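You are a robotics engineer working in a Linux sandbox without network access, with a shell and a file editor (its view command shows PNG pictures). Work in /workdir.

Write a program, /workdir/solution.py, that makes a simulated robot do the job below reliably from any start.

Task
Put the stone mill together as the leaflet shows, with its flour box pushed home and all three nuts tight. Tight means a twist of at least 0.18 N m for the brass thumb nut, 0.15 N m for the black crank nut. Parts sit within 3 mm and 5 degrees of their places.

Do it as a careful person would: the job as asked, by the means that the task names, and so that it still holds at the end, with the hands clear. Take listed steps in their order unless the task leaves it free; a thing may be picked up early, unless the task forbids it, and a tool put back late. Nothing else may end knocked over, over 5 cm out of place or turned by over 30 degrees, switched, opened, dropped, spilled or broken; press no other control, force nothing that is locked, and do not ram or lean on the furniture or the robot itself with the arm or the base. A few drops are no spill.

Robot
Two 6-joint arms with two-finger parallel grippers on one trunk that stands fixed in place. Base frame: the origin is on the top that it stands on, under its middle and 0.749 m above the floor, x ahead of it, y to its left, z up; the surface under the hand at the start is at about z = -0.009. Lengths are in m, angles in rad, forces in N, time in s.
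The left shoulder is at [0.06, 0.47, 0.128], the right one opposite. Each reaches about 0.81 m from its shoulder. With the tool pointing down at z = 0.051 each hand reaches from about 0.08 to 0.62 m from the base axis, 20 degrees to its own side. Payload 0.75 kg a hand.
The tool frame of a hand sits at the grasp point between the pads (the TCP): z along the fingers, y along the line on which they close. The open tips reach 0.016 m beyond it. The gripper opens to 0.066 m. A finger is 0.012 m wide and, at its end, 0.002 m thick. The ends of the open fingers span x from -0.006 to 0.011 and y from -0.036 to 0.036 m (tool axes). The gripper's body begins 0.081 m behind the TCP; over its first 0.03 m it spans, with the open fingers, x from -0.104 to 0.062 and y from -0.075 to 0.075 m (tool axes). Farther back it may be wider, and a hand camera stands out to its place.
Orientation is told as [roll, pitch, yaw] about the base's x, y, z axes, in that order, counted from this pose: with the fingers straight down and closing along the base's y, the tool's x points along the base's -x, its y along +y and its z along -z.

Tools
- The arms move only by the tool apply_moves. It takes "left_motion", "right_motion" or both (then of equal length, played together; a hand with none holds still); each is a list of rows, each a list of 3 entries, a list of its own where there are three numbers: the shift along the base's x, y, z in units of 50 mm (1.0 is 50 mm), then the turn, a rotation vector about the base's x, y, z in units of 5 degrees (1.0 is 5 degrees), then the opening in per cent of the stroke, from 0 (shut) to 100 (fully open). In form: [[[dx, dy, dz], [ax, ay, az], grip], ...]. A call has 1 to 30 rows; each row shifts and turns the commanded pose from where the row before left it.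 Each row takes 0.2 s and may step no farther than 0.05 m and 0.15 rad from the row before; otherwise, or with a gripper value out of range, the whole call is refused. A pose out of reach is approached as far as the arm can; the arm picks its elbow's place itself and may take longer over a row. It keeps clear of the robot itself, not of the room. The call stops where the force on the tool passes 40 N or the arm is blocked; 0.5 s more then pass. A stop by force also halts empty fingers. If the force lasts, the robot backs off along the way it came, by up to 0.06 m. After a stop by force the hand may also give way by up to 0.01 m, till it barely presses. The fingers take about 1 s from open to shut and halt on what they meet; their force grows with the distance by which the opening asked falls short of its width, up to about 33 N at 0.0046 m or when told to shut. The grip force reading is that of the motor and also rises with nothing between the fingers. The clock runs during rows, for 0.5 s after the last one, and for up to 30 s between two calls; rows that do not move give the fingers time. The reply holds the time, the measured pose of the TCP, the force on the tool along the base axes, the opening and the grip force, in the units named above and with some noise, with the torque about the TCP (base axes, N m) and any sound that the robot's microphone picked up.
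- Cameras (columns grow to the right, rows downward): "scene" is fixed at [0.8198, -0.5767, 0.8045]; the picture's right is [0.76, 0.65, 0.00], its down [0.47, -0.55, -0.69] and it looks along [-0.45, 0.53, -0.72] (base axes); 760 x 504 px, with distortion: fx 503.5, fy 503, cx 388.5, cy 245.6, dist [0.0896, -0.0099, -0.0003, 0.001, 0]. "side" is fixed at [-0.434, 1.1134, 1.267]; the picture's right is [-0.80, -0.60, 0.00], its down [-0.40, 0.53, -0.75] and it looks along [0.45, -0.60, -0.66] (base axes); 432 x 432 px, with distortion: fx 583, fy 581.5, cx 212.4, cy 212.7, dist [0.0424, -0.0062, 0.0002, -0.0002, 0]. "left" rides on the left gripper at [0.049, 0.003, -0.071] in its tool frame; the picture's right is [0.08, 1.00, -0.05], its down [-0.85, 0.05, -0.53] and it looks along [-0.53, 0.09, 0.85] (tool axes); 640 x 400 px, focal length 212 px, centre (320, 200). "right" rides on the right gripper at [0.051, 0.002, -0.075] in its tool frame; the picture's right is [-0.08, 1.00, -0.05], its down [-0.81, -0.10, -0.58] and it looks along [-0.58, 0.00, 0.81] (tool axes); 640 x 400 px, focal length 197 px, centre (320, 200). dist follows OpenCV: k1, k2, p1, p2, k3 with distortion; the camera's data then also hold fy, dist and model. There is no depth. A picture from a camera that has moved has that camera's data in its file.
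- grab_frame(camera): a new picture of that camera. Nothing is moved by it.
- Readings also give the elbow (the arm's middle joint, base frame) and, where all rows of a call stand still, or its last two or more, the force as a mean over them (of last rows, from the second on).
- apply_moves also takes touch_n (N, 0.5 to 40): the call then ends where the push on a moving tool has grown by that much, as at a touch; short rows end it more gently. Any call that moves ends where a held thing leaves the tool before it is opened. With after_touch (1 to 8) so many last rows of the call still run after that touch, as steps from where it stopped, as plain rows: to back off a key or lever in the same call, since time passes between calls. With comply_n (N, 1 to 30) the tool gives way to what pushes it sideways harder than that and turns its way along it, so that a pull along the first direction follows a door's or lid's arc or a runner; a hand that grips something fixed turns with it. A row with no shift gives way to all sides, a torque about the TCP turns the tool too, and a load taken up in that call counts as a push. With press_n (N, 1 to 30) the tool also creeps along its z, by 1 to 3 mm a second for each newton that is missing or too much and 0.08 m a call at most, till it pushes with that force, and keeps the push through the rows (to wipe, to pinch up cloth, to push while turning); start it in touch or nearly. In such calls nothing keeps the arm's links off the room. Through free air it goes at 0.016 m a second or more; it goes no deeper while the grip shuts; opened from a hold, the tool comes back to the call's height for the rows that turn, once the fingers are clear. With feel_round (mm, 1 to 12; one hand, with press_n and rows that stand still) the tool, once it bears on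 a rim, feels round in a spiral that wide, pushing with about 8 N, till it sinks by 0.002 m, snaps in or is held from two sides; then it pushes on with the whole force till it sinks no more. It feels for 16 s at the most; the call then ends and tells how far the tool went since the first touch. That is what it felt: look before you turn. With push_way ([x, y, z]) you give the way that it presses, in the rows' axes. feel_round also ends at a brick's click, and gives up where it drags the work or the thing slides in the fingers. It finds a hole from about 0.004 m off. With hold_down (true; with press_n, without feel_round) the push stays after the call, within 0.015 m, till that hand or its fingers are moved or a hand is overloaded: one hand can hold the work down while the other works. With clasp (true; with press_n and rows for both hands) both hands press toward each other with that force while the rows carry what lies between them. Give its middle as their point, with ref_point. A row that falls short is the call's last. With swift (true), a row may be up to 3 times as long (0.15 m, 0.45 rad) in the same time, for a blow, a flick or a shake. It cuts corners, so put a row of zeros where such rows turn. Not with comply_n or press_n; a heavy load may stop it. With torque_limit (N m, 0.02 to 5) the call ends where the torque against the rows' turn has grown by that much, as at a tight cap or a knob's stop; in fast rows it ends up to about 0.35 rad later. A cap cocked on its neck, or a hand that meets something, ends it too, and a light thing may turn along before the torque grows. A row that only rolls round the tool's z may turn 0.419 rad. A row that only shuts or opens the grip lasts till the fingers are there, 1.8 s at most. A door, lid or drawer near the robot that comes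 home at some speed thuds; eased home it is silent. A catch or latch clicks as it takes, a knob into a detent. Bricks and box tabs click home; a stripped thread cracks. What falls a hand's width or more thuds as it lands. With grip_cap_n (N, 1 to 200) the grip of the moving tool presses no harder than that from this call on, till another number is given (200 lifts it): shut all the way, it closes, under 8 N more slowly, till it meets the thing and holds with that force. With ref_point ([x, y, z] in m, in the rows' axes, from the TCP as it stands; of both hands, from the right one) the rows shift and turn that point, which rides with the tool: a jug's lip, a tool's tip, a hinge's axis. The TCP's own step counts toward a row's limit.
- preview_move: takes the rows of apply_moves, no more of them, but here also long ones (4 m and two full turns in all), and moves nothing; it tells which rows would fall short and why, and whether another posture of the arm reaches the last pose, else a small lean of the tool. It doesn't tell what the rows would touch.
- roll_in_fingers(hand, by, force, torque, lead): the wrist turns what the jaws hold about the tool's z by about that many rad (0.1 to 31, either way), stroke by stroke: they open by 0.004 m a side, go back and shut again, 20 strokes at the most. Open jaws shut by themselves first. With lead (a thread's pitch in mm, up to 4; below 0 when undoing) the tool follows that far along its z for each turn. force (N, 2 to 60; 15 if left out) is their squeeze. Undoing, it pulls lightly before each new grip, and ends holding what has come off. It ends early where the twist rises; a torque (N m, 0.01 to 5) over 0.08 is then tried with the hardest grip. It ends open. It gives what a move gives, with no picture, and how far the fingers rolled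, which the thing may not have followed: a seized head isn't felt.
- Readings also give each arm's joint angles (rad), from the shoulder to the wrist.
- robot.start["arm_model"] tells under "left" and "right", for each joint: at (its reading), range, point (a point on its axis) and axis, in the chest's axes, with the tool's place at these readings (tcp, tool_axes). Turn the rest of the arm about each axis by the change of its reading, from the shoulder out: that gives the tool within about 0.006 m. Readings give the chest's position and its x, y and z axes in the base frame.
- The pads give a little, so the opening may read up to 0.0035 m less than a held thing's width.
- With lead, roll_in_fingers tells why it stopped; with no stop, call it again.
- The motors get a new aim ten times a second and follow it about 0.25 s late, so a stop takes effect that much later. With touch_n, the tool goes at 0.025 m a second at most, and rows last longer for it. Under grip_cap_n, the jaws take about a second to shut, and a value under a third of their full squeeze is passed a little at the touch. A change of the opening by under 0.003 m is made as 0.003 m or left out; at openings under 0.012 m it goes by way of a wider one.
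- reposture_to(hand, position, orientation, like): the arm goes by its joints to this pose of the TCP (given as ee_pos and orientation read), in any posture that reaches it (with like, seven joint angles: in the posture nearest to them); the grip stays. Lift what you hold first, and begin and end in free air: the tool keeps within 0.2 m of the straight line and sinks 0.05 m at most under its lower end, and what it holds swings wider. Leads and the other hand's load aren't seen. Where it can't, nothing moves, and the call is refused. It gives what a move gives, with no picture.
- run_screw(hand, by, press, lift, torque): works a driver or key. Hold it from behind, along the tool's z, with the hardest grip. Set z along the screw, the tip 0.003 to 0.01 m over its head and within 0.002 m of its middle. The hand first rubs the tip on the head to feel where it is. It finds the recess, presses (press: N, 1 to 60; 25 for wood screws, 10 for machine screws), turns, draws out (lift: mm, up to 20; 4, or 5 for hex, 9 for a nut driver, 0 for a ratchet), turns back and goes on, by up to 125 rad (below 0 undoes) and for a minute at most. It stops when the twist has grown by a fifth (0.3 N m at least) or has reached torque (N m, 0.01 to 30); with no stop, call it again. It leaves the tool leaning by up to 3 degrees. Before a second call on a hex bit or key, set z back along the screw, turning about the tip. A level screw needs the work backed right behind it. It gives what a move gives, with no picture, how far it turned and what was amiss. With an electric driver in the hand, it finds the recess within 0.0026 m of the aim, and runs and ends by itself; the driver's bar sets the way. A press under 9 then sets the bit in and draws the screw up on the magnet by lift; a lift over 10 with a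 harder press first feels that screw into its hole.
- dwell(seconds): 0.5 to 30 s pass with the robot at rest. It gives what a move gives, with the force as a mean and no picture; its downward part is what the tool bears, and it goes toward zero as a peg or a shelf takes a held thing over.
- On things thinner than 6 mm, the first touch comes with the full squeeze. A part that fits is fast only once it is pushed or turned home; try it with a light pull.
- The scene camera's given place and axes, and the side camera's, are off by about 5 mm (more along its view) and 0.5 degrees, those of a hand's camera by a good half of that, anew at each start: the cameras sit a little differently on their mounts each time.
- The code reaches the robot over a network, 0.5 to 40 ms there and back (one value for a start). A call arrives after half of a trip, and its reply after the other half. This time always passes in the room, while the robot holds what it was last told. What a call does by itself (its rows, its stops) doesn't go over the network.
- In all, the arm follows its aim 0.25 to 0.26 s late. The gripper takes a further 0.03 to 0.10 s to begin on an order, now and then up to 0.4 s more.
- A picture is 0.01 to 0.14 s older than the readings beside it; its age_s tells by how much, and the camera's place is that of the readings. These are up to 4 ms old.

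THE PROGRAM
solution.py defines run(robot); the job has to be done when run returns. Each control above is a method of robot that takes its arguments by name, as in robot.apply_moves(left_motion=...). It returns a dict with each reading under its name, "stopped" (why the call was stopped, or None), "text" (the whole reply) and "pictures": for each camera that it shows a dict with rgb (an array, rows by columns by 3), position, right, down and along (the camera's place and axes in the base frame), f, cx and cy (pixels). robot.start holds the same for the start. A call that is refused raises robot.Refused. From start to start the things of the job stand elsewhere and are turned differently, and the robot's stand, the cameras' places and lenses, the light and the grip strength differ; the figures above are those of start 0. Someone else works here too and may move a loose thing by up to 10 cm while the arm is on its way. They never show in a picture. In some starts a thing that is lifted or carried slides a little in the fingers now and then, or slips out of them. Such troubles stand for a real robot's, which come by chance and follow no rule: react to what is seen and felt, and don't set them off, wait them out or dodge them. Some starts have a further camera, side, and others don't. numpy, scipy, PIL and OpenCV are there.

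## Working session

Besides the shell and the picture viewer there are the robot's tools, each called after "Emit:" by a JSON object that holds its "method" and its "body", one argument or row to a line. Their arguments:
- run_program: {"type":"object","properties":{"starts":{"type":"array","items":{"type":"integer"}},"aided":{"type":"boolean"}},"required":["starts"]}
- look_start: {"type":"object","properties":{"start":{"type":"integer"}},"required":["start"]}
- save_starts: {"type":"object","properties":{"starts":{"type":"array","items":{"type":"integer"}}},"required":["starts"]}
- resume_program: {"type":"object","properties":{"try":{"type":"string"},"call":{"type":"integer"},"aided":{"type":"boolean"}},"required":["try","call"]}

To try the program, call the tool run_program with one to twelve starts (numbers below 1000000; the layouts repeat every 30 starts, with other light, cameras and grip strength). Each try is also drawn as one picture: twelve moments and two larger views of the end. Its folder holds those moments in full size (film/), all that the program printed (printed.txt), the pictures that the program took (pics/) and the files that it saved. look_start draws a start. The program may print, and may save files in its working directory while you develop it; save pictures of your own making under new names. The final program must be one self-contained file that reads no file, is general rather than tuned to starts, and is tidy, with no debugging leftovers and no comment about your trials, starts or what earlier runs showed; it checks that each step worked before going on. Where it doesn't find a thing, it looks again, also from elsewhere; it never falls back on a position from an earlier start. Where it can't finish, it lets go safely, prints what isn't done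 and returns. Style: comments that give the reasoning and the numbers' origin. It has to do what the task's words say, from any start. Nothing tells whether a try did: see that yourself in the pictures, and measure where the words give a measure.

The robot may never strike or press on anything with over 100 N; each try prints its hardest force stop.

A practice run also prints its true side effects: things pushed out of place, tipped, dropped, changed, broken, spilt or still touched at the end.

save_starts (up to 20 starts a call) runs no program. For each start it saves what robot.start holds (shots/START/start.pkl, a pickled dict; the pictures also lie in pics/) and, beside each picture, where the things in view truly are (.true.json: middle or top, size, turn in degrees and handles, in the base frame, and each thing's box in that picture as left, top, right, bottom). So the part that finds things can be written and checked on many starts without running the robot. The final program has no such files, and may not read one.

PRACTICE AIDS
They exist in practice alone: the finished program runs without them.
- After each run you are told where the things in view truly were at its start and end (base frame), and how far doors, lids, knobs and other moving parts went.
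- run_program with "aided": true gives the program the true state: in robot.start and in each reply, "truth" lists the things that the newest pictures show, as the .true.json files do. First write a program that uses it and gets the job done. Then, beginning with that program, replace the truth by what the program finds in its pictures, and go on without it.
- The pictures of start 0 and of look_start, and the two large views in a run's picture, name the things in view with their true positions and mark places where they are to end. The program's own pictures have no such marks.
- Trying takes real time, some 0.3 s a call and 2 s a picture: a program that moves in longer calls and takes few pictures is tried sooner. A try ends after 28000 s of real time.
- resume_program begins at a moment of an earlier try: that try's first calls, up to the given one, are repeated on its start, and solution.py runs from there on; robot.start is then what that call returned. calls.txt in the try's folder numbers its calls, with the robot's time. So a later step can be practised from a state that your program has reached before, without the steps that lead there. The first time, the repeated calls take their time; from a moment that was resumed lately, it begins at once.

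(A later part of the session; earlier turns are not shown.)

Emit:
{"method": "run_program", "body": {
  "starts": [197,203,183,182,200,188,180,181,185,190,193,199],
  "aided": true
}}

```text
start 197: the program ran to its end; ended at 2052 s after 1028 calls; force stops 1, the hardest at 40 N; side effects: none; picture: runs/029_start197/film.png
truly, at the start (base frame, m): flour box middle [0.022, -0.231, 0.014], turned 49.0 degrees; brass bush middle [0.356, 0.118, 0.006], turned 159.0 degrees; grey bed stone middle [0.179, 0.22, 0.002], turned -143.0 degrees; steel spindle middle [0.171, -0.128, 0.07], turned -40.0 degrees; beige runner stone middle [0.019, 0.144, 0.003], turned 10.0 degrees; stone casing middle [0.375, 0.28, 0.016], turned -158.0 degrees; wooden hopper middle [0.601, 0.296, 0.015], turned 161.0 degrees; black pillar middle [0.486, 0.118, 0.016], turned -14.0 degrees; black pillar middle [0.32, -0.036, 0.016], turned 49.0 degrees; green bridge middle [0.293, -0.113, -0.001], turned 108.0 degrees; orange crank middle [-0.078, -0.053, 0.019], turned -42.0 degrees; brass thumb nut middle [0.073, -0.041, 0.002], turned -156.0 degrees; brass thumb nut middle [0.268, 0.238, 0.002], turned -44.0 degrees; black crank nut middle [0.07, 0.072, 0.003], turned 36.0 degrees; spindle block middle [0.171, -0.128, 0.007], turned -90.0 degrees; leaflet middle [0.661, 0.078, 0.121], turned -138.0 degrees
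truly, at the end (base frame, m): flour box middle [0.226, 0.093, 0.022], turned -141.0 degrees; brass bush middle [0.238, 0.079, 0.058], turned -51.0 degrees; grey bed stone middle [0.238, 0.079, 0.066], turned -141.0 degrees; steel spindle middle [0.238, 0.078, 0.121], turned -57.0 degrees; beige runner stone middle [0.238, 0.079, 0.082], turned -51.0 degrees; stone casing middle [0.238, 0.078, 0.079], turned 39.0 degrees; wooden hopper middle [0.238, 0.077, 0.114], turned 125.0 degrees; black pillar middle [0.196, 0.044, 0.121], turned -112.0 degrees; black pillar middle [0.28, 0.112, 0.121], turned -4.0 degrees; green bridge middle [0.239, 0.078, 0.147], turned 39.0 degrees; orange crank middle [0.21, 0.053, 0.198], turned -139.0 degrees; brass thumb nut middle [0.28, 0.112, 0.159], turned -33.0 degrees; brass thumb nut middle [0.196, 0.044, 0.159], turned -70.0 degrees; black crank nut middle [0.238, 0.078, 0.194], turned -143.0 degrees
At the box: the bed lies otherwise than planned.
At the spindle: the spindle lies otherwise than planned.
The mill is put together.

start 203: the program ran to its end; ended at 922 s after 477 calls; force stops 0; side effects: none; picture: runs/029_start203/film.png
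truly, at the start (base frame, m): flour box middle [0.299, 0.474, 0.013], turned -147.0 degrees; brass bush middle [0.485, -0.07, 0.005], turned -165.0 degrees; grey bed stone middle [0.304, -0.132, 0.002], turned 144.0 degrees; steel spindle middle [0.388, -0.096, 0.069], turned -28.0 degrees; beige runner stone middle [0.25, 0.306, 0.003], turned 151.0 degrees; stone casing middle [0.143, -0.043, 0.015], turned 73.0 degrees; wooden hopper middle [0.004, -0.201, 0.015], turned -51.0 degrees; black pillar middle [0.175, 0.05, 0.015], turned -20.0 degrees; black pillar middle [0.154, 0.129, 0.015], turned -45.0 degrees; green bridge middle [0.451, 0.086, -0.001], turned 50.0 degrees; orange crank middle [0.496, -0.328, 0.019], turned 84.0 degrees; brass thumb nut middle [0.157, -0.301, 0.001], turned 98.0 degrees; brass thumb nut middle [0.567, -0.165, 0.001], turned 40.0 degrees; black crank nut middle [0.254, -0.04, 0.003], turned 136.0 degrees; spindle block middle [0.388, -0.097, 0.006], turned -60.0 degrees; leaflet middle [0.56, 0.401, 0.122], turned -78.0 degrees
truly, at the end (base frame, m): flour box middle [0.307, 0.05, 0.022], turned -88.0 degrees; brass bush middle [0.264, 0.427, 0.004], turned 48.0 degrees; grey bed stone middle [0.304, -0.132, 0.002], turned 144.0 degrees; steel spindle middle [0.388, -0.096, 0.069], turned -28.0 degrees; beige runner stone middle [0.25, 0.306, 0.003], turned 151.0 degrees; stone casing middle [0.12, 0.245, 0.015], turned 45.0 degrees; wooden hopper middle [0.004, -0.201, 0.015], turned -51.0 degrees; black pillar middle [0.225, 0.385, 0.015], turned 174.0 degrees; black pillar middle [0.154, 0.129, 0.015], turned -45.0 degrees; green bridge middle [0.451, 0.086, -0.001], turned 50.0 degrees; orange crank middle [0.496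, -0.328, 0.019], turned 84.0 degrees; brass thumb nut middle [0.157, -0.301, 0.001], turned 98.0 degrees; brass thumb nut middle [0.567, -0.165, 0.001], turned 40.0 degrees; black crank nut middle [0.254, -0.04, 0.003], turned 136.0 degrees; leaflet middle [0.56, 0.401, 0.122], turned -78.0 degrees
At the bush: the bush slipped out of the fingers.
Stopped, since no hand can bring the bush to its seat. Not done: bush, bed, spindle, runner, casing, hopper, pillar, pillar, bridge, thumb nut, thumb nut, crank, crank nut.

start 183: the program ran to its end; ended at 2276 s after 1240 calls; force stops 0; side effects: none; picture: runs/029_start183/film.png
truly, at the start (base frame, m): flour box middle [0.401, 0.184, 0.013], turned 66.0 degrees; brass bush middle [0.488, 0.026, 0.006], turned 71.0 degrees; grey bed stone middle [0.226, -0.416, 0.002], turned -54.0 degrees; steel spindle middle [0.462, -0.164, 0.069], turned 110.0 degrees; beige runner stone middle [0.22, -0.05, 0.003], turned 1.0 degrees; stone casing middle [0.466, -0.269, 0.015], turned -106.0 degrees; wooden hopper middle [0.256, 0.156, 0.015], turned -136.0 degrees; black pillar middle [0.509, 0.15, 0.015], turned 30.0 degrees; black pillar middle [0.261, 0.037, 0.015], turned -173.0 degrees; green bridge middle [0.619, -0.071, -0.001], turned -76.0 degrees; orange crank middle [0.323, -0.193, 0.019], turned 97.0 degrees; brass thumb nut middle [0.21, -0.146, 0.002], turned -96.0 degrees; brass thumb nut middle [0.324, 0.318, 0.002], turned -72.0 degrees; black crank nut middle [0.261, -0.253, 0.003], turned 0.0 degrees; spindle block middle [0.462, -0.164, 0.007], turned -74.0 degrees; leaflet middle [0.641, 0.246, 0.129], turned -86.0 degrees
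truly, at the end (base frame, m): flour box middle [0.37, -0.039, 0.022], turned -86.0 degrees; brass bush middle [0.389, -0.038, 0.057], turned 155.0 degrees; grey bed stone middle [0.388, -0.038, 0.065], turned -85.0 degrees; steel spindle middle [0.388, -0.038, 0.119], turned 87.0 degrees; beige runner stone middle [0.389, -0.038, 0.081], turned -177.0 degrees; stone casing middle [0.388, -0.038, 0.078], turned -86.0 degrees; wooden hopper middle [0.387, -0.038, 0.112], turned -147.0 degrees; black pillar middle [0.384, 0.014, 0.12], turned -51.0 degrees; black pillar middle [0.393, -0.091, 0.12], turned -106.0 degrees; green bridge middle [0.389, -0.038, 0.145], turned -86.0 degrees; orange crank middle [0.391, -0.076, 0.195], turned -86.0 degrees; brass thumb nut middle [0.392, -0.091, 0.157], turned -163.0 degrees; brass thumb nut middle [0.384, 0.015, 0.157], turned -122.0 degrees; black crank nut middle [0.388, -0.039, 0.191], turned 84.0 degrees
At the bed: the bed lies otherwise than planned.
At the bridge: the bridge had to be dragged into reach.
The mill is put together.

start 182: the program ran to its end; ended at 2202 s after 1191 calls; force stops 3, the hardest at 40 N; side effects: none; picture: runs/029_start182/film.png
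truly, at the start (base frame, m): flour box middle [0.402, 0.196, 0.015], turned 17.0 degrees; brass bush middle [0.299, 0.053, 0.008], turned -144.0 degrees; grey bed stone middle [0.141, -0.046, 0.004], turned 80.0 degrees; steel spindle middle [0.453, -0.29, 0.072], turned -166.0 degrees; beige runner stone middle [0.246, -0.031, 0.005], turned 67.0 degrees; stone casing middle [0.198, 0.24, 0.017], turned -132.0 degrees; wooden hopper middle [0.506, -0.138, 0.017], turned -69.0 degrees; black pillar middle [0.444, 0.09, 0.017], turned 168.0 degrees; black pillar middle [0.36, 0.308, 0.017], turned 130.0 degrees; green bridge middle [0.293, -0.322, 0.001], turned 30.0 degrees; orange crank middle [0.152, -0.608, 0.021], turned 78.0 degrees; brass thumb nut middle [0.43, -0.468, 0.003], turned 170.0 degrees; brass thumb nut middle [0.239, -0.155, 0.003], turned 10.0 degrees; black crank nut middle [0.246, -0.493, 0.005], turned 174.0 degrees; spindle block middle [0.453, -0.29, 0.009], turned -104.0 degrees; leaflet middle [0.609, 0.192, 0.123], turned -90.0 degrees
truly, at the end (base frame, m): flour box middle [0.314, -0.114, 0.024], turned -88.0 degrees; brass bush middle [0.332, -0.114, 0.06], turned -58.0 degrees; grey bed stone middle [0.333, -0.115, 0.068], turned 91.0 degrees; steel spindle middle [0.333, -0.114, 0.123], turned 176.0 degrees; beige runner stone middle [0.333, -0.114, 0.084], turned 180.0 degrees; stone casing middle [0.333, -0.114, 0.081], turned -88.0 degrees; wooden hopper middle [0.333, -0.113, 0.116], turned -70.0 degrees; black pillar middle [0.335, -0.168, 0.124], turned -133.0 degrees; black pillar middle [0.331, -0.061, 0.124], turned 112.0 degrees; green bridge middle [0.333, -0.114, 0.15], turned 92.0 degrees; orange crank middle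 [0.336, -0.152, 0.201], turned -87.0 degrees; brass thumb nut middle [0.331, -0.06, 0.162], turned -106.0 degrees; brass thumb nut middle [0.334, -0.169, 0.162], turned 97.0 degrees; black crank nut middle [0.334, -0.115, 0.196], turned -2.0 degrees; spindle block middle [0.451, -0.29, 0.009], turned -105.0 degrees
At the box: the box slipped out of the fingers.
At the box: the box slipped out of the fingers.
At the spindle: the spindle lies otherwise than planned.
At the runner: the runner lies otherwise than planned.
The mill is put together.

start 200: the program ran to its end; ended at 756 s after 395 calls; force stops 10, the hardest at 40 N; side effects: none; picture: runs/029_start200/film.png
truly, at the start (base frame, m): flour box middle [0.073, -0.258, 0.01], turned -71.0 degrees; brass bush middle [0.662, 0.143, 0.003], turned -19.0 degrees; grey bed stone middle [0.09, 0.213, -0.001], turned 39.0 degrees; steel spindle middle [0.198, 0.34, 0.065], turned -14.0 degrees; beige runner stone middle [0.306, -0.028, 0.0], turned -177.0 degrees; stone casing middle [0.492, 0.237, 0.012], turned -141.0 degrees; wooden hopper middle [0.063, 0.086, 0.012], turned -129.0 degrees; black pillar middle [0.171, -0.05, 0.012], turned -139.0 degrees; black pillar middle [-0.07, -0.148, 0.012], turned -39.0 degrees; green bridge middle [0.403, 0.323, -0.004], turned 53.0 degrees; orange crank middle [0.5, 0.542, 0.016], turned 111.0 degrees; brass thumb nut middle [0.342, 0.237, -0.001], turned 140.0 degrees; brass thumb nut middle [0.556, 0.12, -0.001], turned -112.0 degrees; black crank nut middle [0.393, 0.492, 0.0], turned -170.0 degrees; spindle block middle [0.198, 0.34, 0.004], turned 40.0 degrees
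truly, at the end (base frame, m): flour box middle [0.238, 0.146, 0.02], turned 45.0 degrees; brass bush middle [0.662, 0.143, 0.003], turned -19.0 degrees; grey bed stone middle [0.09, 0.213, -0.001], turned 39.0 degrees; steel spindle middle [0.198, 0.34, 0.065], turned -14.0 degrees; beige runner stone middle [0.26, 0.421, 0.0], turned 152.0 degrees; stone casing middle [0.492, 0.237, 0.012], turned -141.0 degrees; wooden hopper middle [0.063, 0.086, 0.012], turned -129.0 degrees; black pillar middle [0.171, -0.05, 0.012], turned -139.0 degrees; black pillar middle [-0.07, -0.148, 0.012], turned -39.0 degrees; green bridge middle [0.403, 0.323, -0.004], turned 53.0 degrees; orange crank middle [0.5, 0.542, 0.016], turned 111.0 degrees; brass thumb nut middle [0.342, 0.237, -0.001], turned 140.0 degrees; brass thumb nut middle [0.556, 0.12, -0.001], turned -112.0 degrees; black crank nut middle [0.393, 0.492, 0.0], turned -170.0 degrees; spindle block middle [0.198, 0.34, 0.004], turned 40.0 degrees
Stopped, since the box doesn't go home. Not done: box, bush, bed, spindle, runner, casing, hopper, pillar, pillar, bridge, thumb nut, thumb nut, crank, crank nut.

start 188: the program ran to its end; ended at 2141 s after 1169 calls; force stops 1, the hardest at 40 N; side effects: none; picture: runs/029_start188/film.png
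truly, at the start (base frame, m): flour box middle [0.289, 0.447, 0.012], turned 171.0 degrees; brass bush middle [0.147, -0.126, 0.005], turned 125.0 degrees; grey bed stone middle [0.025, 0.172, 0.001], turned 113.0 degrees; steel spindle middle [0.521, -0.083, 0.067], turned -140.0 degrees; beige runner stone middle [0.301, -0.169, 0.002], turned 4.0 degrees; stone casing middle [0.268, 0.14, 0.014], turned 80.0 degrees; wooden hopper middle [0.494, -0.247, 0.014], turned -12.0 degrees; black pillar middle [0.412, 0.269, 0.014], turned 144.0 degrees; black pillar middle [0.267, 0.316, 0.014], turned -80.0 degrees; green bridge middle [0.134, -0.25, -0.002], turned -116.0 degrees; orange crank middle [0.44, -0.404, 0.018], turned -105.0 degrees; brass thumb nut middle [0.386, 0.332, 0.0], turned 43.0 degrees; brass thumb nut middle [0.207, -0.432, 0.0], turned 26.0 degrees; black crank nut middle [0.255, 0.018, 0.002], turned -53.0 degrees; leaflet middle [0.595, 0.28, 0.119], turned -76.0 degrees; spindle block middle [0.521, -0.083, 0.006], turned -101.0 degrees
truly, at the end (base frame, m): flour box middle [0.337, 0.002, 0.02], turned -85.0 degrees; brass bush middle [0.356, 0.004, 0.056], turned 122.0 degrees; grey bed stone middle [0.356, 0.004, 0.063], turned -85.0 degrees; steel spindle middle [0.356, 0.004, 0.117], turned -91.0 degrees; beige runner stone middle [0.356, 0.005, 0.08], turned 3.0 degrees; stone casing middle [0.356, 0.005, 0.076], turned 95.0 degrees; wooden hopper middle [0.356, 0.005, 0.111], turned -8.0 degrees; black pillar middle [0.352, 0.057, 0.118], turned 137.0 degrees; black pillar middle [0.36, -0.048, 0.118], turned -69.0 degrees; green bridge middle [0.356, 0.004, 0.144], turned 94.0 degrees; orange crank middle [0.36, -0.033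, 0.194], turned -84.0 degrees; brass thumb nut middle [0.351, 0.057, 0.155], turned 77.0 degrees; brass thumb nut middle [0.36, -0.049, 0.155], turned 67.0 degrees; black crank nut middle [0.356, 0.004, 0.189], turned -165.0 degrees; leaflet middle [0.595, 0.28, 0.119], turned -76.0 degrees
At the bed: the bed lies otherwise than planned.
At the spindle: the spindle lies otherwise than planned.
The mill is put together.

start 180: the program ran to its end; ended at 890 s after 442 calls; force stops 0; side effects: none; picture: runs/029_start180/film.png
truly, at the start (base frame, m): flour box middle [0.604, 0.006, 0.011], turned -133.0 degrees; brass bush middle [0.44, -0.2, 0.003], turned 37.0 degrees; grey bed stone middle [0.32, -0.365, -0.001], turned 54.0 degrees; steel spindle middle [0.475, -0.097, 0.072], turned -111.0 degrees; beige runner stone middle [0.11, -0.035, 0.001], turned 163.0 degrees; stone casing middle [0.222, 0.402, 0.014], turned 19.0 degrees; wooden hopper middle [0.337, -0.079, 0.013], turned -36.0 degrees; black pillar middle [0.466, 0.071, 0.014], turned 143.0 degrees; black pillar middle [0.232, 0.197, 0.014], turned 14.0 degrees; green bridge middle [0.318, -0.226, -0.004], turned 154.0 degrees; orange crank middle [0.531, -0.348, 0.018], turned 5.0 degrees; brass thumb nut middle [0.128, -0.279, -0.001], turned -39.0 degrees; brass thumb nut middle [0.268, 0.054, -0.001], turned -40.0 degrees; black crank nut middle [0.311, 0.251, 0.0], turned 162.0 degrees; spindle block middle [0.475, -0.097, 0.004], turned -75.0 degrees
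truly, at the end (base frame, m): flour box middle [0.352, 0.064, 0.021], turned -87.0 degrees; brass bush middle [0.372, 0.064, 0.066], turned 78.0 degrees; grey bed stone middle [0.32, -0.365, -0.001], turned 54.0 degrees; steel spindle middle [0.475, -0.097, 0.072], turned -111.0 degrees; beige runner stone middle [0.11, -0.035, 0.001], turned 163.0 degrees; stone casing middle [0.222, 0.402, 0.014], turned 19.0 degrees; wooden hopper middle [0.337, -0.079, 0.013], turned -36.0 degrees; black pillar middle [0.466, 0.071, 0.014], turned 143.0 degrees; black pillar middle [0.232, 0.197, 0.014], turned 14.0 degrees; green bridge middle [0.318, -0.226, -0.004], turned 154.0 degrees; orange crank middle [0.531, -0.348, 0.018], turned 5.0 degrees; brass thumb nut middle [0.128, -0.279, -0.001], turned -39.0 degrees; brass thumb nut middle [0.187, 0.317, -0.001], turned 33.0 degrees; black crank nut middle [0.311, 0.251, 0.0], turned 162.0 degrees
At the box: the box isn't where it was.
At the bush: the bush slipped out of the fingers.
At the bush: the bush isn't where it was.
At the bush: the bush is stuck above its seat.
At the bush: the bush is stuck above its seat.
At the bush: the bush is stuck above its seat.
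At the bush: the bush is stuck above its seat.
At the bush: the bush is stuck above its seat.
At the bush: the bush is stuck above its seat.
At the bush: the bush is stuck above its seat.
At the bush: the bush is stuck above its seat.
At the bush: the bush is stuck above its seat.
At the bush: the bush is stuck above its seat.
Stopped, since the bush has failed twelve times. Not done: bush, bed, spindle, runner, casing, hopper, pillar, pillar, bridge, thumb nut, thumb nut, crank, crank nut.

start 181: the program ran to its end; ended at 2242 s after 1293 calls; force stops 0; side effects: none; picture: runs/029_start181/film.png
truly, at the start (base frame, m): flour box middle [0.409, 0.12, 0.013], turned 83.0 degrees; brass bush middle [0.217, -0.004, 0.005], turned 60.0 degrees; grey bed stone middle [0.227, -0.242, 0.001], turned -4.0 degrees; steel spindle middle [0.575, -0.165, 0.07], turned -97.0 degrees; beige runner stone middle [0.101, -0.01, 0.002], turned 150.0 degrees; stone casing middle [0.133, 0.229, 0.015], turned 119.0 degrees; wooden hopper middle [0.117, -0.3, 0.014], turned 29.0 degrees; black pillar middle [0.476, 0.233, 0.015], turned -161.0 degrees; black pillar middle [0.513, -0.11, 0.015], turned -109.0 degrees; green bridge middle [0.383, -0.398, -0.002], turned -62.0 degrees; orange crank middle [0.23, -0.175, 0.018], turned 165.0 degrees; brass thumb nut middle [0.269, -0.109, 0.0], turned 14.0 degrees; brass thumb nut middle [0.485, -0.034, 0.0], turned -34.0 degrees; black crank nut middle [0.09, -0.082, 0.002], turned 3.0 degrees; leaflet middle [0.634, 0.252, 0.136], turned -91.0 degrees; spindle block middle [0.575, -0.165, 0.006], turned -104.0 degrees
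truly, at the end (base frame, m): flour box middle [0.36, -0.069, 0.021], turned -92.0 degrees; brass bush middle [0.379, -0.07, 0.058], turned 48.0 degrees; grey bed stone middle [0.379, -0.07, 0.066], turned -92.0 degrees; steel spindle middle [0.379, -0.07, 0.122], turned -100.0 degrees; beige runner stone middle [0.379, -0.07, 0.083], turned -4.0 degrees; stone casing middle [0.379, -0.069, 0.079], turned 88.0 degrees; wooden hopper middle [0.38, -0.069, 0.115], turned 98.0 degrees; black pillar middle [0.381, -0.016, 0.122], turned 97.0 degrees; black pillar middle [0.378, -0.125, 0.122], turned -97.0 degrees; green bridge middle [0.379, -0.07, 0.149], turned 89.0 degrees; orange crank middle [0.378, -0.11, 0.2], turned -92.0 degrees; brass thumb nut middle [0.377, -0.125, 0.163], turned 24.0 degrees; brass thumb nut middle [0.381, -0.015, 0.161], turned 43.0 degrees; black crank nut middle [0.379, -0.071, 0.196], turned -44.0 degrees
At the bed: the bed lies otherwise than planned.
At the runner: the runner lies otherwise than planned.
The mill is put together.

start 185: the program ran to its end; ended at 2163 s after 1145 calls; force stops 5, the hardest at 40 N; side effects: none; picture: runs/029_start185/film.png
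truly, at the start (base frame, m): flour box middle [0.265, 0.442, 0.013], turned -63.0 degrees; brass bush middle [0.168, -0.003, 0.006], turned -178.0 degrees; grey bed stone middle [0.445, 0.328, 0.002], turned -96.0 degrees; steel spindle middle [0.602, -0.035, 0.069], turned 68.0 degrees; beige runner stone middle [0.541, -0.36, 0.003], turned 142.0 degrees; stone casing middle [0.34, -0.099, 0.015], turned 102.0 degrees; wooden hopper middle [0.213, 0.122, 0.015], turned 16.0 degrees; black pillar middle [0.325, 0.281, 0.015], turned 84.0 degrees; black pillar middle [0.296, 0.356, 0.015], turned 23.0 degrees; green bridge middle [0.16, -0.196, -0.001], turned 110.0 degrees; orange crank middle [0.623, -0.16, 0.019], turned 151.0 degrees; brass thumb nut middle [0.347, -0.242, 0.001], turned 93.0 degrees; brass thumb nut middle [0.259, -0.353, 0.001], turned -145.0 degrees; black crank nut middle [0.18, 0.286, 0.003], turned 143.0 degrees; spindle block middle [0.602, -0.035, 0.007], turned -56.0 degrees
truly, at the end (base frame, m): flour box middle [0.362, 0.074, 0.022], turned -83.0 degrees; brass bush middle [0.381, 0.077, 0.058], turned -151.0 degrees; grey bed stone middle [0.381, 0.077, 0.065], turned 96.0 degrees; steel spindle middle [0.381, 0.076, 0.12], turned 90.0 degrees; beige runner stone middle [0.381, 0.077, 0.082], turned 180.0 degrees; stone casing middle [0.381, 0.076, 0.079], turned 97.0 degrees; wooden hopper middle [0.381, 0.076, 0.114], turned 69.0 degrees; black pillar middle [0.375, 0.13, 0.121], turned 59.0 degrees; black pillar middle [0.387, 0.023, 0.121], turned -77.0 degrees; green bridge middle [0.382, 0.077, 0.147], turned 97.0 degrees; orange crank middle [0.388, 0.039, 0.198], turned -82.0 degrees; brass thumb nut middle [0.375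, 0.13, 0.159], turned -78.0 degrees; brass thumb nut middle [0.387, 0.023, 0.159], turned 127.0 degrees; black crank nut middle [0.382, 0.076, 0.193], turned 86.0 degrees; leaflet middle [0.632, 0.384, 0.132], turned -83.0 degrees
At the spindle: the spindle lies otherwise than planned.
At the runner: the runner lies otherwise than planned.
The mill is put together.

start 190: the program ran to its end; ended at 2351 s after 1316 calls; force stops 2, the hardest at 40 N; side effects: none; picture: runs/029_start190/film.png
truly, at the start (base frame, m): flour box middle [0.193, 0.32, 0.011], turned 87.0 degrees; brass bush middle [0.238, -0.206, 0.003], turned 64.0 degrees; grey bed stone middle [0.315, 0.012, 0.0], turned 40.0 degrees; steel spindle middle [0.489, -0.081, 0.065], turned 40.0 degrees; beige runner stone middle [0.273, -0.249, 0.001], turned -98.0 degrees; stone casing middle [0.536, -0.352, 0.013], turned 1.0 degrees; wooden hopper middle [0.462, 0.251, 0.012], turned 5.0 degrees; black pillar middle [0.188, 0.181, 0.013], turned -166.0 degrees; black pillar middle [0.189, 0.462, 0.013], turned 156.0 degrees; green bridge middle [0.319, -0.14, -0.003], turned -169.0 degrees; orange crank middle [0.586, -0.189, 0.016], turned -20.0 degrees; brass thumb nut middle [0.249, 0.204, -0.001], turned 44.0 degrees; brass thumb nut middle [0.155, 0.133, -0.001], turned 4.0 degrees; black crank nut middle [0.165, -0.318, 0.001], turned -117.0 degrees; leaflet middle [0.626, 0.291, 0.123], turned -85.0 degrees; spindle block middle [0.489, -0.081, 0.004], turned -81.0 degrees
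truly, at the end (base frame, m): flour box middle [0.386, 0.057, 0.019], turned -85.0 degrees; brass bush middle [0.404, 0.059, 0.053], turned 94.0 degrees; grey bed stone middle [0.404, 0.059, 0.061], turned -85.0 degrees; steel spindle middle [0.404, 0.059, 0.114], turned 88.0 degrees; beige runner stone middle [0.404, 0.059, 0.077], turned 4.0 degrees; stone casing middle [0.405, 0.059, 0.074], turned 95.0 degrees; wooden hopper middle [0.405, 0.058, 0.108], turned 26.0 degrees; black pillar middle [0.409, 0.008, 0.114], turned 124.0 degrees; black pillar middle [0.4, 0.111, 0.115], turned -105.0 degrees; green bridge middle [0.405, 0.059, 0.139], turned -85.0 degrees; orange crank middle [0.408, 0.023, 0.188], turned -85.0 degrees; brass thumb nut middle [0.409, 0.007, 0.151], turned -56.0 degrees; brass thumb nut middle [0.4, 0.111, 0.151], turned 45.0 degrees; black crank nut middle [0.404, 0.059, 0.184], turned 170.0 degrees
At the box: the bed isn't where it was.
At the box: the bed lies otherwise than planned.
At the box: the box isn't where it was.
At the spindle: the spindle lies otherwise than planned.
At the runner: the runner lies otherwise than planned.
The mill is put together.

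start 193: the program ran to its end; ended at 2117 s after 1117 calls; force stops 0; side effects: none; picture: runs/029_start193/film.png
truly, at the start (base frame, m): flour box middle [0.221, 0.085, 0.019], turned -33.0 degrees; brass bush middle [0.309, 0.26, 0.011], turned 147.0 degrees; grey bed stone middle [0.647, -0.102, 0.007], turned 123.0 degrees; steel spindle middle [0.509, -0.052, 0.076], turned 81.0 degrees; beige runner stone middle [0.434, 0.249, 0.009], turned -37.0 degrees; stone casing middle [0.492, 0.102, 0.021], turned 89.0 degrees; wooden hopper middle [0.326, -0.117, 0.021], turned -94.0 degrees; black pillar middle [0.246, 0.487, 0.021], turned 82.0 degrees; black pillar middle [0.223, 0.288, 0.021], turned -97.0 degrees; green bridge middle [0.219, -0.196, 0.005], turned -106.0 degrees; orange crank middle [0.468, -0.305, 0.025], turned 180.0 degrees; brass thumb nut middle [0.421, -0.018, 0.007], turned -26.0 degrees; brass thumb nut middle [0.101, 0.049, 0.007], turned 108.0 degrees; black crank nut middle [0.51, -0.232, 0.009], turned -120.0 degrees; spindle block middle [0.509, -0.052, 0.012], turned -82.0 degrees
truly, at the end (base frame, m): flour box middle [0.363, 0.11, 0.028], turned -88.0 degrees; brass bush middle [0.382, 0.111, 0.064], turned 121.0 degrees; steel spindle middle [0.382, 0.111, 0.127], turned 85.0 degrees; beige runner stone middle [0.382, 0.111, 0.089], turned -6.0 degrees; stone casing middle [0.382, 0.111, 0.085], turned 92.0 degrees; wooden hopper middle [0.382, 0.111, 0.121], turned -62.0 degrees; black pillar middle [0.381, 0.166, 0.128], turned 79.0 degrees; black pillar middle [0.384, 0.057, 0.128], turned -164.0 degrees; green bridge middle [0.382, 0.111, 0.154], turned -88.0 degrees; orange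 crank middle [0.384, 0.072, 0.206], turned -87.0 degrees; brass thumb nut middle [0.381, 0.166, 0.167], turned 67.0 degrees; brass thumb nut middle [0.384, 0.057, 0.167], turned -17.0 degrees; black crank nut middle [0.382, 0.11, 0.201], turned 163.0 degrees; leaflet middle [0.584, 0.509, 0.126], turned -80.0 degrees
At the bed: the bed lies otherwise than planned.
At the spindle: the spindle lies otherwise than planned.
At the runner: the runner lies otherwise than planned.
The mill is put together.

start 199: the program ran to its end; ended at 2456 s after 1323 calls; force stops 4, the hardest at 40 N; side effects: none; picture: runs/029_start199/film.png
truly, at the start (base frame, m): flour box middle [0.454, 0.356, 0.02], turned -17.0 degrees; brass bush middle [0.304, -0.143, 0.012], turned -45.0 degrees; grey bed stone middle [0.545, -0.029, 0.008], turned -23.0 degrees; steel spindle middle [0.386, -0.188, 0.077], turned -89.0 degrees; beige runner stone middle [0.28, 0.258, 0.009], turned -99.0 degrees; stone casing middle [0.227, 0.119, 0.022], turned 72.0 degrees; wooden hopper middle [0.085, -0.263, 0.021], turned -133.0 degrees; black pillar middle [0.578, 0.023, 0.022], turned -78.0 degrees; black pillar middle [0.424, 0.153, 0.022], turned -80.0 degrees; green bridge middle [0.309, -0.258, 0.005], turned 103.0 degrees; orange crank middle [0.431, -0.345, 0.026], turned -37.0 degrees; brass thumb nut middle [0.539, 0.197, 0.007], turned 85.0 degrees; brass thumb nut middle [0.171, -0.326, 0.007], turned -173.0 degrees; black crank nut middle [0.413, -0.473, 0.009], turned 88.0 degrees; spindle block middle [0.386, -0.188, 0.013], turned -118.0 degrees; leaflet middle [0.694, 0.335, 0.137], turned -97.0 degrees
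truly, at the end (base frame, m): flour box middle [0.368, 0.028, 0.028], turned -94.0 degrees; brass bush middle [0.388, 0.027, 0.065], turned 7.0 degrees; grey bed stone middle [0.388, 0.027, 0.073], turned -94.0 degrees; steel spindle middle [0.387, 0.028, 0.129], turned -99.0 degrees; beige runner stone middle [0.388, 0.027, 0.09], turned -9.0 degrees; stone casing middle [0.388, 0.028, 0.086], turned -94.0 degrees; wooden hopper middle [0.388, 0.028, 0.122], turned -90.0 degrees; black pillar middle [0.392, 0.082, 0.13], turned -140.0 degrees; black pillar middle [0.383, -0.028, 0.13], turned -84.0 degrees; green bridge middle [0.388, 0.028, 0.156], turned 85.0 degrees; orange crank middle [0.431, -0.345, 0.026], turned -37.0 degrees; brass thumb nut middle [0.381, 0.06, 0.169], turned 122.0 degrees; brass thumb nut middle [0.384, -0.027, 0.168], turned 133.0 degrees; black crank nut middle [0.413, -0.473, 0.009], turned 88.0 degrees; spindle block middle [0.386, -0.19, 0.013], turned -118.0 degrees
At the bed: the bed isn't where it was.
At the bed: the bed lies otherwise than planned.
At the spindle: the spindle lies otherwise than planned.
At the runner: the runner lies otherwise than planned.
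At the thumb nut: the thumb nut isn't where it was.
At the thumb nut: the thumb nut isn't where it was.
At the thumb nut: the thumb nut isn't where it was.
At the thumb nut: the thumb nut isn't where it was.
At the thumb nut: the thumb nut isn't where it was.
At the thumb nut: the thumb nut isn't where it was.
At the thumb nut: the thumb nut isn't where it was.
At the thumb nut: the thumb nut isn't where it was.
At the thumb nut: the thumb nut isn't where it was.
At the thumb nut: the thumb nut isn't where it was.
At the thumb nut: the thumb nut isn't where it was.
At the thumb nut: the thumb nut isn't where it was.
Stopped, since the thumb nut has failed twelve times. Not done: thumb nut, crank, crank nut.
```

```bash
cd /workdir; for s in 181 197 183 182 188 185 190 193 199; do echo == $s; grep -E 'PULL|SCREW |SEEN (thumb|crank) nut 2|CRANK' runs/029_start$s/out.log | sed 's/  */ /g' | cut -c1-210 | head -24; done
```

```text
== 181
[642 1193s] SCREW thumb nut right arc 292.5 tilt 0 [ -0. -56. 170.3 0. 0. 0. ]
[698 1324s] PULL [0.09 0.31] [([-0.5, -54.1, 166.5], 26, 0), ([106.7, 42.0, 0.2], -32, 0)] []
[708 1338s] SEEN thumb nut 2 0.71 [ 0. -55.7 164.2 1.4 -0.6 -0.7] [([-0.5, -54.1, 166.5], 26, 0), ([106.7, 42.0, 0.2], -32, 0)]
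[733 1369s] SCREW thumb nut right arc 127.5 tilt 20 [ -0. 56. 168.9 0. 0. 0. ]
[855 1580s] PULL [ 0.11 0.13 0.16 0.12 0.14 -0.04 -0.01 -0.04 -0.02 0.03 -0. -0.01 -0.01 0.02 -0.02 -0. -0.01 0.01 -0.1 -0.06 -0.1 -0.08 -0.07 -0.02] [([-0.5, -54.1, 166.5], 26, 0), ([0.1, 58.1, 165.4], 146, 0)
[869 1593s] PULL [ 0.05 -0.04 0.03 -0.03 -0.01 0.01 -0.08] [([-0.5, -54.1, 166.5], 26, 0), ([0.1, 58.1, 165.4], 119, 0)] []
[898 1630s] PULL [-0.06 -0.06 -0.05 0.03 -0.05 -0.11 0.03] [([-0.5, -54.1, 166.5], 26, 0), ([0.1, 58.1, 165.4], -109, 0)] []
[932 1674s] PULL [ 0.26 0.25 0.19 0.14 0.16 0.08 -0. 0.17 0.3 ] [([-0.5, -54.1, 166.5], 26, 0), ([0.1, 58.1, 164.4], 45, 0)] []
[942 1690s] SEEN thumb nut 2 0.75 [ -0.5 55.6 163.8 0.2 0.6 -0.6] [([-0.5, -54.1, 166.5], 26, 0), ([0.1, 58.1, 164.4], 45, 0)]
[1013 1807s] CRANK 1.717641579927448 [([2.0, -37.7, 179.7], -88, 4)]
[1017 1813s] SCREW crank nut left arc 90.0 tilt 50 [ -0. -0.9 204.8 0. 0. 0. ]
[1190 2111s] PULL [ 0.02 0.03 -0.02 -0. 0.05 -0.02 -0.04] [([-0.2, 1.0, 198.1], -170, 1)] [([3.1, -38.7, 182.8], -85, 2)]
[1230 2156s] PULL [0.13 0.09 0. 0.1 0.17 0.27 0.16 0.17 0.22 0.24 0.22 0.19 0.22 0.26 0.13 0.24 0.19 0.2 0.22 0.42] [([1.9, 1.1, 198.1], -42, 1)] [([2.0, -37.7, 184.8], -89, 1)]
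[1246 2178s] SEEN crank nut 2 0.65 [ 0.6 -1.2 197.2 1.2 1.2 -0.8] [([0.9, 0.0, 198.1], -40, 1)]
[1253 2191s] CRANK 2.4741923969694146 [([3.1, -38.7, 184.8], -87, 1)]
[1263 2203s] CRANK 2.4822092227635815 [([1.0, -38.8, 184.8], -89, 1)]
[1273 2215s] CRANK 2.2026789380606706 [([0.0, -38.8, 184.8], -89, 1)]
[1283 2227s] CRANK 2.1341158386182184 [([0.0, -38.8, 184.8], -90, 1)]
== 197
[633 1201s] SCREW thumb nut left arc 285.0 tilt 0 [ -0. -56. 172. 0. 0. 0.]
[698 1359s] PULL [0.19 0.27 0.35] [([2.9, -49.7, 164.0], -19, 0)] []
[708 1374s] SEEN thumb nut 2 0.68 [ -0.1 -55.8 163.5 0.9 0.3 0.2] [([2.9, -49.7, 164.0], -19, 0)]
[733 1412s] SCREW thumb nut left arc 292.5 tilt 0 [ -0. 56. 170.4 0. 0. 0. ]
[801 1575s] PULL [0.22 0.09 0.11 0.21 0.25 0.35] [([2.1, 62.8, 164.0], 18, 0), ([2.9, -49.7, 164.0], -19, 0)] []
[811 1589s] SEEN thumb nut 2 0.75 [ -1.1 55.6 164.2 -1.4 -0.2 -0.2] [([2.1, 62.8, 164.0], 18, 0), ([2.9, -49.7, 164.0], -19, 0)]
[885 1776s] CRANK 2.6883839530996956 [([4.8, -33.9, 178.6], -86, 5)]
[889 1782s] SCREW crank nut left arc 277.5 tilt 0 [ -0.4 -0.1 205.1 0. 0. 0. ]
[985 1978s] PULL [0.12 0.15 0.09 0.16 0.18 0.17 0.13 0.18 0.16 0.23 0.23 0.21 0.17 0.23 0.22 0.25 0.22 0.27 0.27 0.27 0.26 0.28 0.31] [([2.5, 6.5, 197.3], -92, 1)] [([4.7, -32.4, 184.8], -88, 1)]
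[1003 2010s] SEEN crank nut 2 0.61 [ -0.5 0.1 198. -0.4 1.2 0.4] [([3.3, 5.9, 198.3], -91, 1)]
[1011 2027s] CRANK 2.4815746214773777 [([5.5, -33.1, 184.8], -87, 1)]
[1023 2040s] CRANK 1.494016579380202 [([4.7, -32.4, 184.8], -88, 1)]
== 183
[715 1304s] SCREW thumb nut right arc 292.5 tilt 0 [ -0. -56. 172.9 0. 0. 0. ]
[800 1515s] PULL [0.11 0.15 0.16 0.19 0.21 0.14 0.07 0.05 0.18 0.26 0.29 0.34] [([-3.7, -55.5, 164.6], -168, 0)] []
[810 1529s] SEEN thumb nut 2 0.74 [ 0.1 -56.5 163.6 -0.9 0.5 0.5] [([-3.7, -55.5, 164.6], -168, 0)]
[836 1564s] SCREW thumb nut left arc 135.0 tilt 30 [ -0. 56. 172. 0. 0. 0.]
[971 1819s] PULL [0.16 0.12 0.05 0.03 0.22 0.17 0.23 0.27 0.35] [([-3.7, -55.5, 164.6], -168, 0), ([-3.2, 56.6, 164.6], -127, 0)] []
[981 1835s] SEEN thumb nut 2 0.80 [ -0.1 56.3 163.6 0.5 0.6 0.1] [([-3.7, -55.5, 164.6], -168, 0), ([-3.2, 56.6, 164.6], -127, 0)]
[1053 1962s] CRANK -0.24955922961790772 [([-3.5, -40.7, 178.3], -91, 5)]
[1058 1968s] SCREW crank nut left arc 112.5 tilt 50 [ 1.3 0.2 202.4 0. 0. 0. ]
[1203 2217s] PULL [ 0.09 -0.02 0. 0.02 0.07 0.14 0.07 0.16 0.2 0.06 0.08 0.23 0.29 0.22 0.28 0.15 0.23 0.26 0.25 0.28 0.35] [([-1.3, 0.4, 199.4], 80, 1)] [([-1.3, -38.8, 187.8], -89, 1)]
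[1219 2240s] SEEN crank nut 2 0.61 [ 0.6 0.5 197. 0.5 0.9 0.4] [([-2.5, -0.6, 198.3], 82, 1)]
[1226 2256s] CRANK 3.1696270004871985 [([-0.3, -39.9, 185.7], -88, 1)]
[1236 2268s] CRANK 0.2123428254631752 [([-3.5, -39.7, 185.7], -91, 0)]
== 182
[719 1303s] SCREW thumb nut right arc 285.0 tilt 0 [ -0. -56. 173. 0. 0. 0.]
[795 1493s] PULL [0.07 0.14 0.22 0.24 0.31] [([3.0, -54.6, 165.0], 96, 0)] []
[805 1506s] SEEN thumb nut 2 0.75 [ 0.1 -56.8 164. -0.2 0.8 0.9] [([3.0, -54.6, 165.0], 96, 0)]
[829 1537s] SCREW thumb nut right arc 285.0 tilt 0 [ -0. 56. 172. 0. 0. 0.]
[909 1729s] PULL [0.19 0.14 0.16 0.25 0.31] [([2.2, 57.9, 165.0], -107, 0), ([3.0, -54.6, 165.0], 96, 0)] []
[919 1746s] SEEN thumb nut 2 0.75 [ 0.1 55.7 163.3 0.2 0.5 0.8] [([2.2, 57.9, 165.0], -107, 0), ([3.0, -54.6, 165.0], 96, 0)]
[988 1854s] CRANK -6.327837609285859 [([-1.9, -39.0, 178.4], -96, 5)]
[992 1860s] SCREW crank nut left arc 90.0 tilt 50 [ 0.5 -0.2 202. 0. 0. 0. ]
[1164 2159s] PULL [ 0.05 -0.02 0.09 0.12 0.12 0.24 0.31] [([5.2, 2.1, 198.0], -4, 1)] [([5.4, -37.1, 185.7], -89, 1)]
[1180 2182s] SEEN crank nut 2 0.59 [ 1. -0.6 197.2 0.2 0.9 1. ] [([4.1, 1.1, 198.0], -3, 1)]
[1187 2196s] CRANK 1.9433657042001249 [([5.4, -37.1, 185.7], -88, 1)]
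== 188
[669 1240s] SCREW thumb nut right arc 300.0 tilt 0 [ -0. -56. 169.8 0. 0. 0. ]
[743 1399s] PULL [0.19 0.26 0.29 0.26 0.2 0.13 0.1 0.07 0.17 0.22 0.3 0.27 0.25 0.19 0.1 0.11 0.12 0.27 0.36] [([-3.4, -61.2, 164.6], 61, 0)] []
[753 1413s] SEEN thumb nut 2 0.74 [ 0.1 -56.6 163.8 0. 0.4 0.2] [([-3.4, -61.2, 164.6], 61, 0)]
[782 1453s] SCREW thumb nut left arc 300.0 tilt 0 [ -0. 56. 171.2 0. 0. 0. ]
[858 1625s] PULL [0.25 0.26 0.23 0.2 0.19 0.11 0.03 0.16 0.24 0.34] [([-1.9, 51.5, 164.6], 71, 0), ([-3.4, -61.2, 164.6], 61, 0)] []
[868 1638s] SEEN thumb nut 2 0.67 [ 0.1 55.8 163.4 0.2 -0.1 -0. ] [([-1.9, 51.5, 164.6], 71, 0), ([-3.4, -61.2, 164.6], 61, 0)]
[944 1766s] CRANK -1.6176276492462514 [([-4.1, -46.2, 179.5], -93, 5)]
[948 1772s] SCREW crank nut left arc 112.5 tilt 30 [ 0.6 -0.7 203.8 0. 0. 0. ]
[1100 2040s] PULL [-0.03 0.01 0.02 -0.01 0.04 0.02 0.02] [([-1.2, -6.1, 199.6], 78, 1)] [([0.3, -45.6, 183.7], -88, 2)]
[1132 2084s] PULL [0.09 0.21 0.2 0.17 0.21 0.2 0.19 0.16 0.08 0.07 0.17 0.29 0.3 0.3 ] [([0.1, -4.1, 198.5], -172, 1)] [([-0.6, -43.4, 186.9], -91, 1)]
[1148 2107s] SEEN crank nut 2 0.59 [ 0.8 -0.8 197.2 0.2 1.4 -0.3] [([-1.1, -5.0, 198.5], -169, 1)]
[1155 2120s] CRANK 2.6592967396306397 [([0.4, -44.6, 185.8], -89, 1)]
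[1165 2133s] CRANK 1.4585806843350757 [([-1.7, -44.3, 185.8], -90, 0)]
== 185
[657 1208s] SCREW thumb nut left arc 135.0 tilt 20 [ 0. -56. 172. 0. 0. 0.]
[798 1471s] PULL [0.18 0.2 0.14 0.09 0.16 0.26 0.31] [([2.0, -58.4, 164.7], 118, 0)] []
[808 1487s] SEEN thumb nut 2 0.78 [ -0.4 -55.4 163.7 0.7 0.2 0.1] [([2.0, -58.4, 164.7], 118, 0)]
[841 1536s] SCREW thumb nut left arc 292.5 tilt 0 [ 0. 56. 171. 0. 0. 0.]
[928 1750s] PULL [0.12 0.12 0.14 0.19 0.23 0.29 0.27 0.24 0.13 0.12 0.1 0.21 0.29 0.38] [([2.5, 53.6, 164.7], -85, 0), ([2.0, -58.4, 164.7], 120, 0)] []
[938 1765s] SEEN thumb nut 2 0.78 [ -0.6 55.9 163.6 -0.1 0.5 0.3] [([2.5, 53.6, 164.7], -85, 0), ([2.0, -58.4, 164.7], 120, 0)]
[1024 1910s] CRANK -5.298654343669955 [([-0.5, -43.4, 179.3], -96, 5)]
[1028 1916s] SCREW crank nut left arc 300.0 tilt 0 [ 0.3 0.6 204.2 0. 0. 0. ]
[1118 2116s] PULL [0.13 0.16 0.14 0.17 0.13 0.25 0.25 0.24 0.19 0.27 0.24 0.22 0.28 0.27 0.27 0.26 0.28 0.29 0.31] [([4.4, -2.1, 198.0], 74, 1)] [([3.0, -40.7, 185.6], -94, 1)]
[1134 2141s] SEEN crank nut 2 0.70 [ 0.1 -1.1 197.2 0.8 0.9 0.3] [([3.2, -3.0, 198.0], 79, 1)]
[1141 2155s] CRANK 1.4634248602091513 [([4.9, -42.0, 185.6], -89, 1)]
== 190
[719 1293s] SCREW thumb nut right arc 105.0 tilt 40 [ -0. -56. 170.5 0. 0. 0. ]
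[895 1591s] PULL [ 0.11 0.04 0.12 0.12 0.19 0.22 0.19 0.12 0.08 0.02 -0.04 0.04 0.12 0.15 0.13 0.23 0.16 0.18 0.13 -0.04 -0.03 0.01 -0.07 0.04] [([0.4, -59.4, 163.8], -61, 0)] []
[902 1599s] PULL [0.31] [([0.4, -59.4, 163.8], -61, 0)] []
[913 1612s] SEEN thumb nut 2 0.73 [ -0.6 -56.2 163.9 0.1 0.1 0.4] [([0.4, -59.4, 163.8], -61, 0)]
[941 1649s] SCREW thumb nut left arc 292.5 tilt 0 [ -0. 56. 172.7 0. 0. 0. ]
[1011 1816s] PULL [0.19 0.18 0.26 0.29 0.35] [([0.4, -59.4, 163.8], -61, 0), ([0.3, 53.3, 163.8], 39, 0)] []
[1021 1830s] SEEN thumb nut 2 0.78 [ -0.8 56. 163.9 -0.3 0.5 0.1] [([0.4, -59.4, 163.8], -61, 0), ([0.3, 53.3, 163.8], 39, 0)]
[1120 1989s] CRANK 3.6320032647287936 [([3.9, -44.5, 177.8], -87, 5)]
[1124 1995s] SCREW crank nut left arc 142.5 tilt 30 [ -0.6 0.2 207.2 0. 0. 0. ]
[1245 2243s] PULL [-0.02 0.07 -0.01 -0.02 0.05 0.01 -0.05] [([1.9, -4.3, 198.3], 26, 1)] [([5.1, -42.5, 183.2], -85, 2)]
[1279 2292s] PULL [0.11 0.12 0.18 0.21 0.23 0.22 0.16 0.14 0.09 0.16 0.26 0.19 0.23 0.28 0.31] [([2.0, -3.2, 197.3], 168, 1)] [([4.0, -42.4, 185.4], -87, 1)]
[1295 2316s] SEEN crank nut 2 0.61 [ 0.8 -0.5 197.4 0.9 1.1 0.5] [([2.0, -3.2, 197.3], 169, 1)]
[1302 2331s] CRANK 4.315841497252423 [([5.1, -42.5, 184.3], -86, 1)]
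[1312 2342s] CRANK 0.5788831061861053 [([0.8, -42.1, 185.4], -90, 0)]
== 193
[650 1160s] SCREW thumb nut left arc 300.0 tilt 0 [ 0. -56. 171.9 0. 0. 0. ]
[733 1364s] PULL [0.09 0.05 0.16 0.23 0.22 0.31] [([0.9, -53.5, 165.7], -19, 0)] []
[743 1381s] SEEN thumb nut 2 0.71 [ -0. -55.9 163.6 0.5 0.5 0.5] [([0.9, -53.5, 165.7], -19, 0)]
[770 1426s] SCREW thumb nut left arc 285.0 tilt 0 [ 0. 56. 171.4 0. 0. 0. ]
[853 1624s] PULL [ 0.04 -0. 0.07 0.04 0.01 0.04 0.06] [([1.2, 58.6, 165.7], 117, 0), ([0.9, -53.5, 165.7], -19, 0)] []
[873 1647s] PULL [0.07 0.09 0.18 0.28 0.28 0.32] [([1.2, 58.6, 165.7], 65, 0), ([0.9, -53.5, 165.7], -19, 0)] []
[884 1661s] SEEN thumb nut 2 0.66 [ -0. 56.1 163.5 0.6 0. 0.6] [([1.2, 58.6, 165.7], 65, 0), ([0.9, -53.5, 165.7], -19, 0)]
[969 1809s] CRANK 6.407832240703623 [([6.5, -39.3, 180.1], -83, 5)]
[973 1814s] SCREW crank nut left arc 292.5 tilt 0 [ -0.3 0.3 204.3 0. 0. 0. ]
[1054 2019s] PULL [ 0.05 0.03 -0. -0.01 0.02 0.01 0.02] [([0.5, 1.0, 200.6], 115, 1)] [([4.4, -39.3, 184.2], -85, 3)]
[1080 2060s] PULL [0.2 0.24 0.22 0.22 0.26 0.25 0.26 0.28 0.27 0.27 0.29 0.33] [([1.6, 2.0, 200.6], 161, 1)] [([3.5, -37.2, 189.3], -89, 1)]
[1096 2084s] SEEN crank nut 2 0.67 [ 0.2 -0.9 197.6 0.7 1. 0.5] [([1.5, 0.9, 199.6], 164, 1)]
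[1103 2096s] CRANK 3.8265886532924265 [([4.5, -38.2, 187.3], -86, 1)]
[1113 2108s] CRANK 1.3431031360758106 [([1.4, -38.1, 187.3], -89, 1)]
== 199
[727 1333s] SCREW thumb nut right arc 135.0 tilt 30 [ -0. -56. 170.8 0. 0. 0. ]
[839 1539s] PULL [0.24 0.23 0.29 0.31] [([0.7, -55.4, 163.3], 137, 0)] []
[850 1554s] SEEN thumb nut 2 0.81 [ -0.2 -56.1 163.5 -0.4 0.3 -0.8] [([0.7, -55.4, 163.3], 137, 0)]
[890 1607s] SEEN thumb nut 2 0.18 [ -1.5 56.3 172.1 5.1 -1.2 -45.6] [([-8.0, 32.7, 163.3], 126, 180), ([0.7, -55.4, 163.3], 137, 0)]
[896 1617s] SEEN thumb nut 2 0.25 [ -1.4 56.4 170.2 0.7 -2.1 -45.4] [([-8.0, 32.7, 163.3], 126, 180), ([0.7, -55.4, 163.3], 137, 0)]
```

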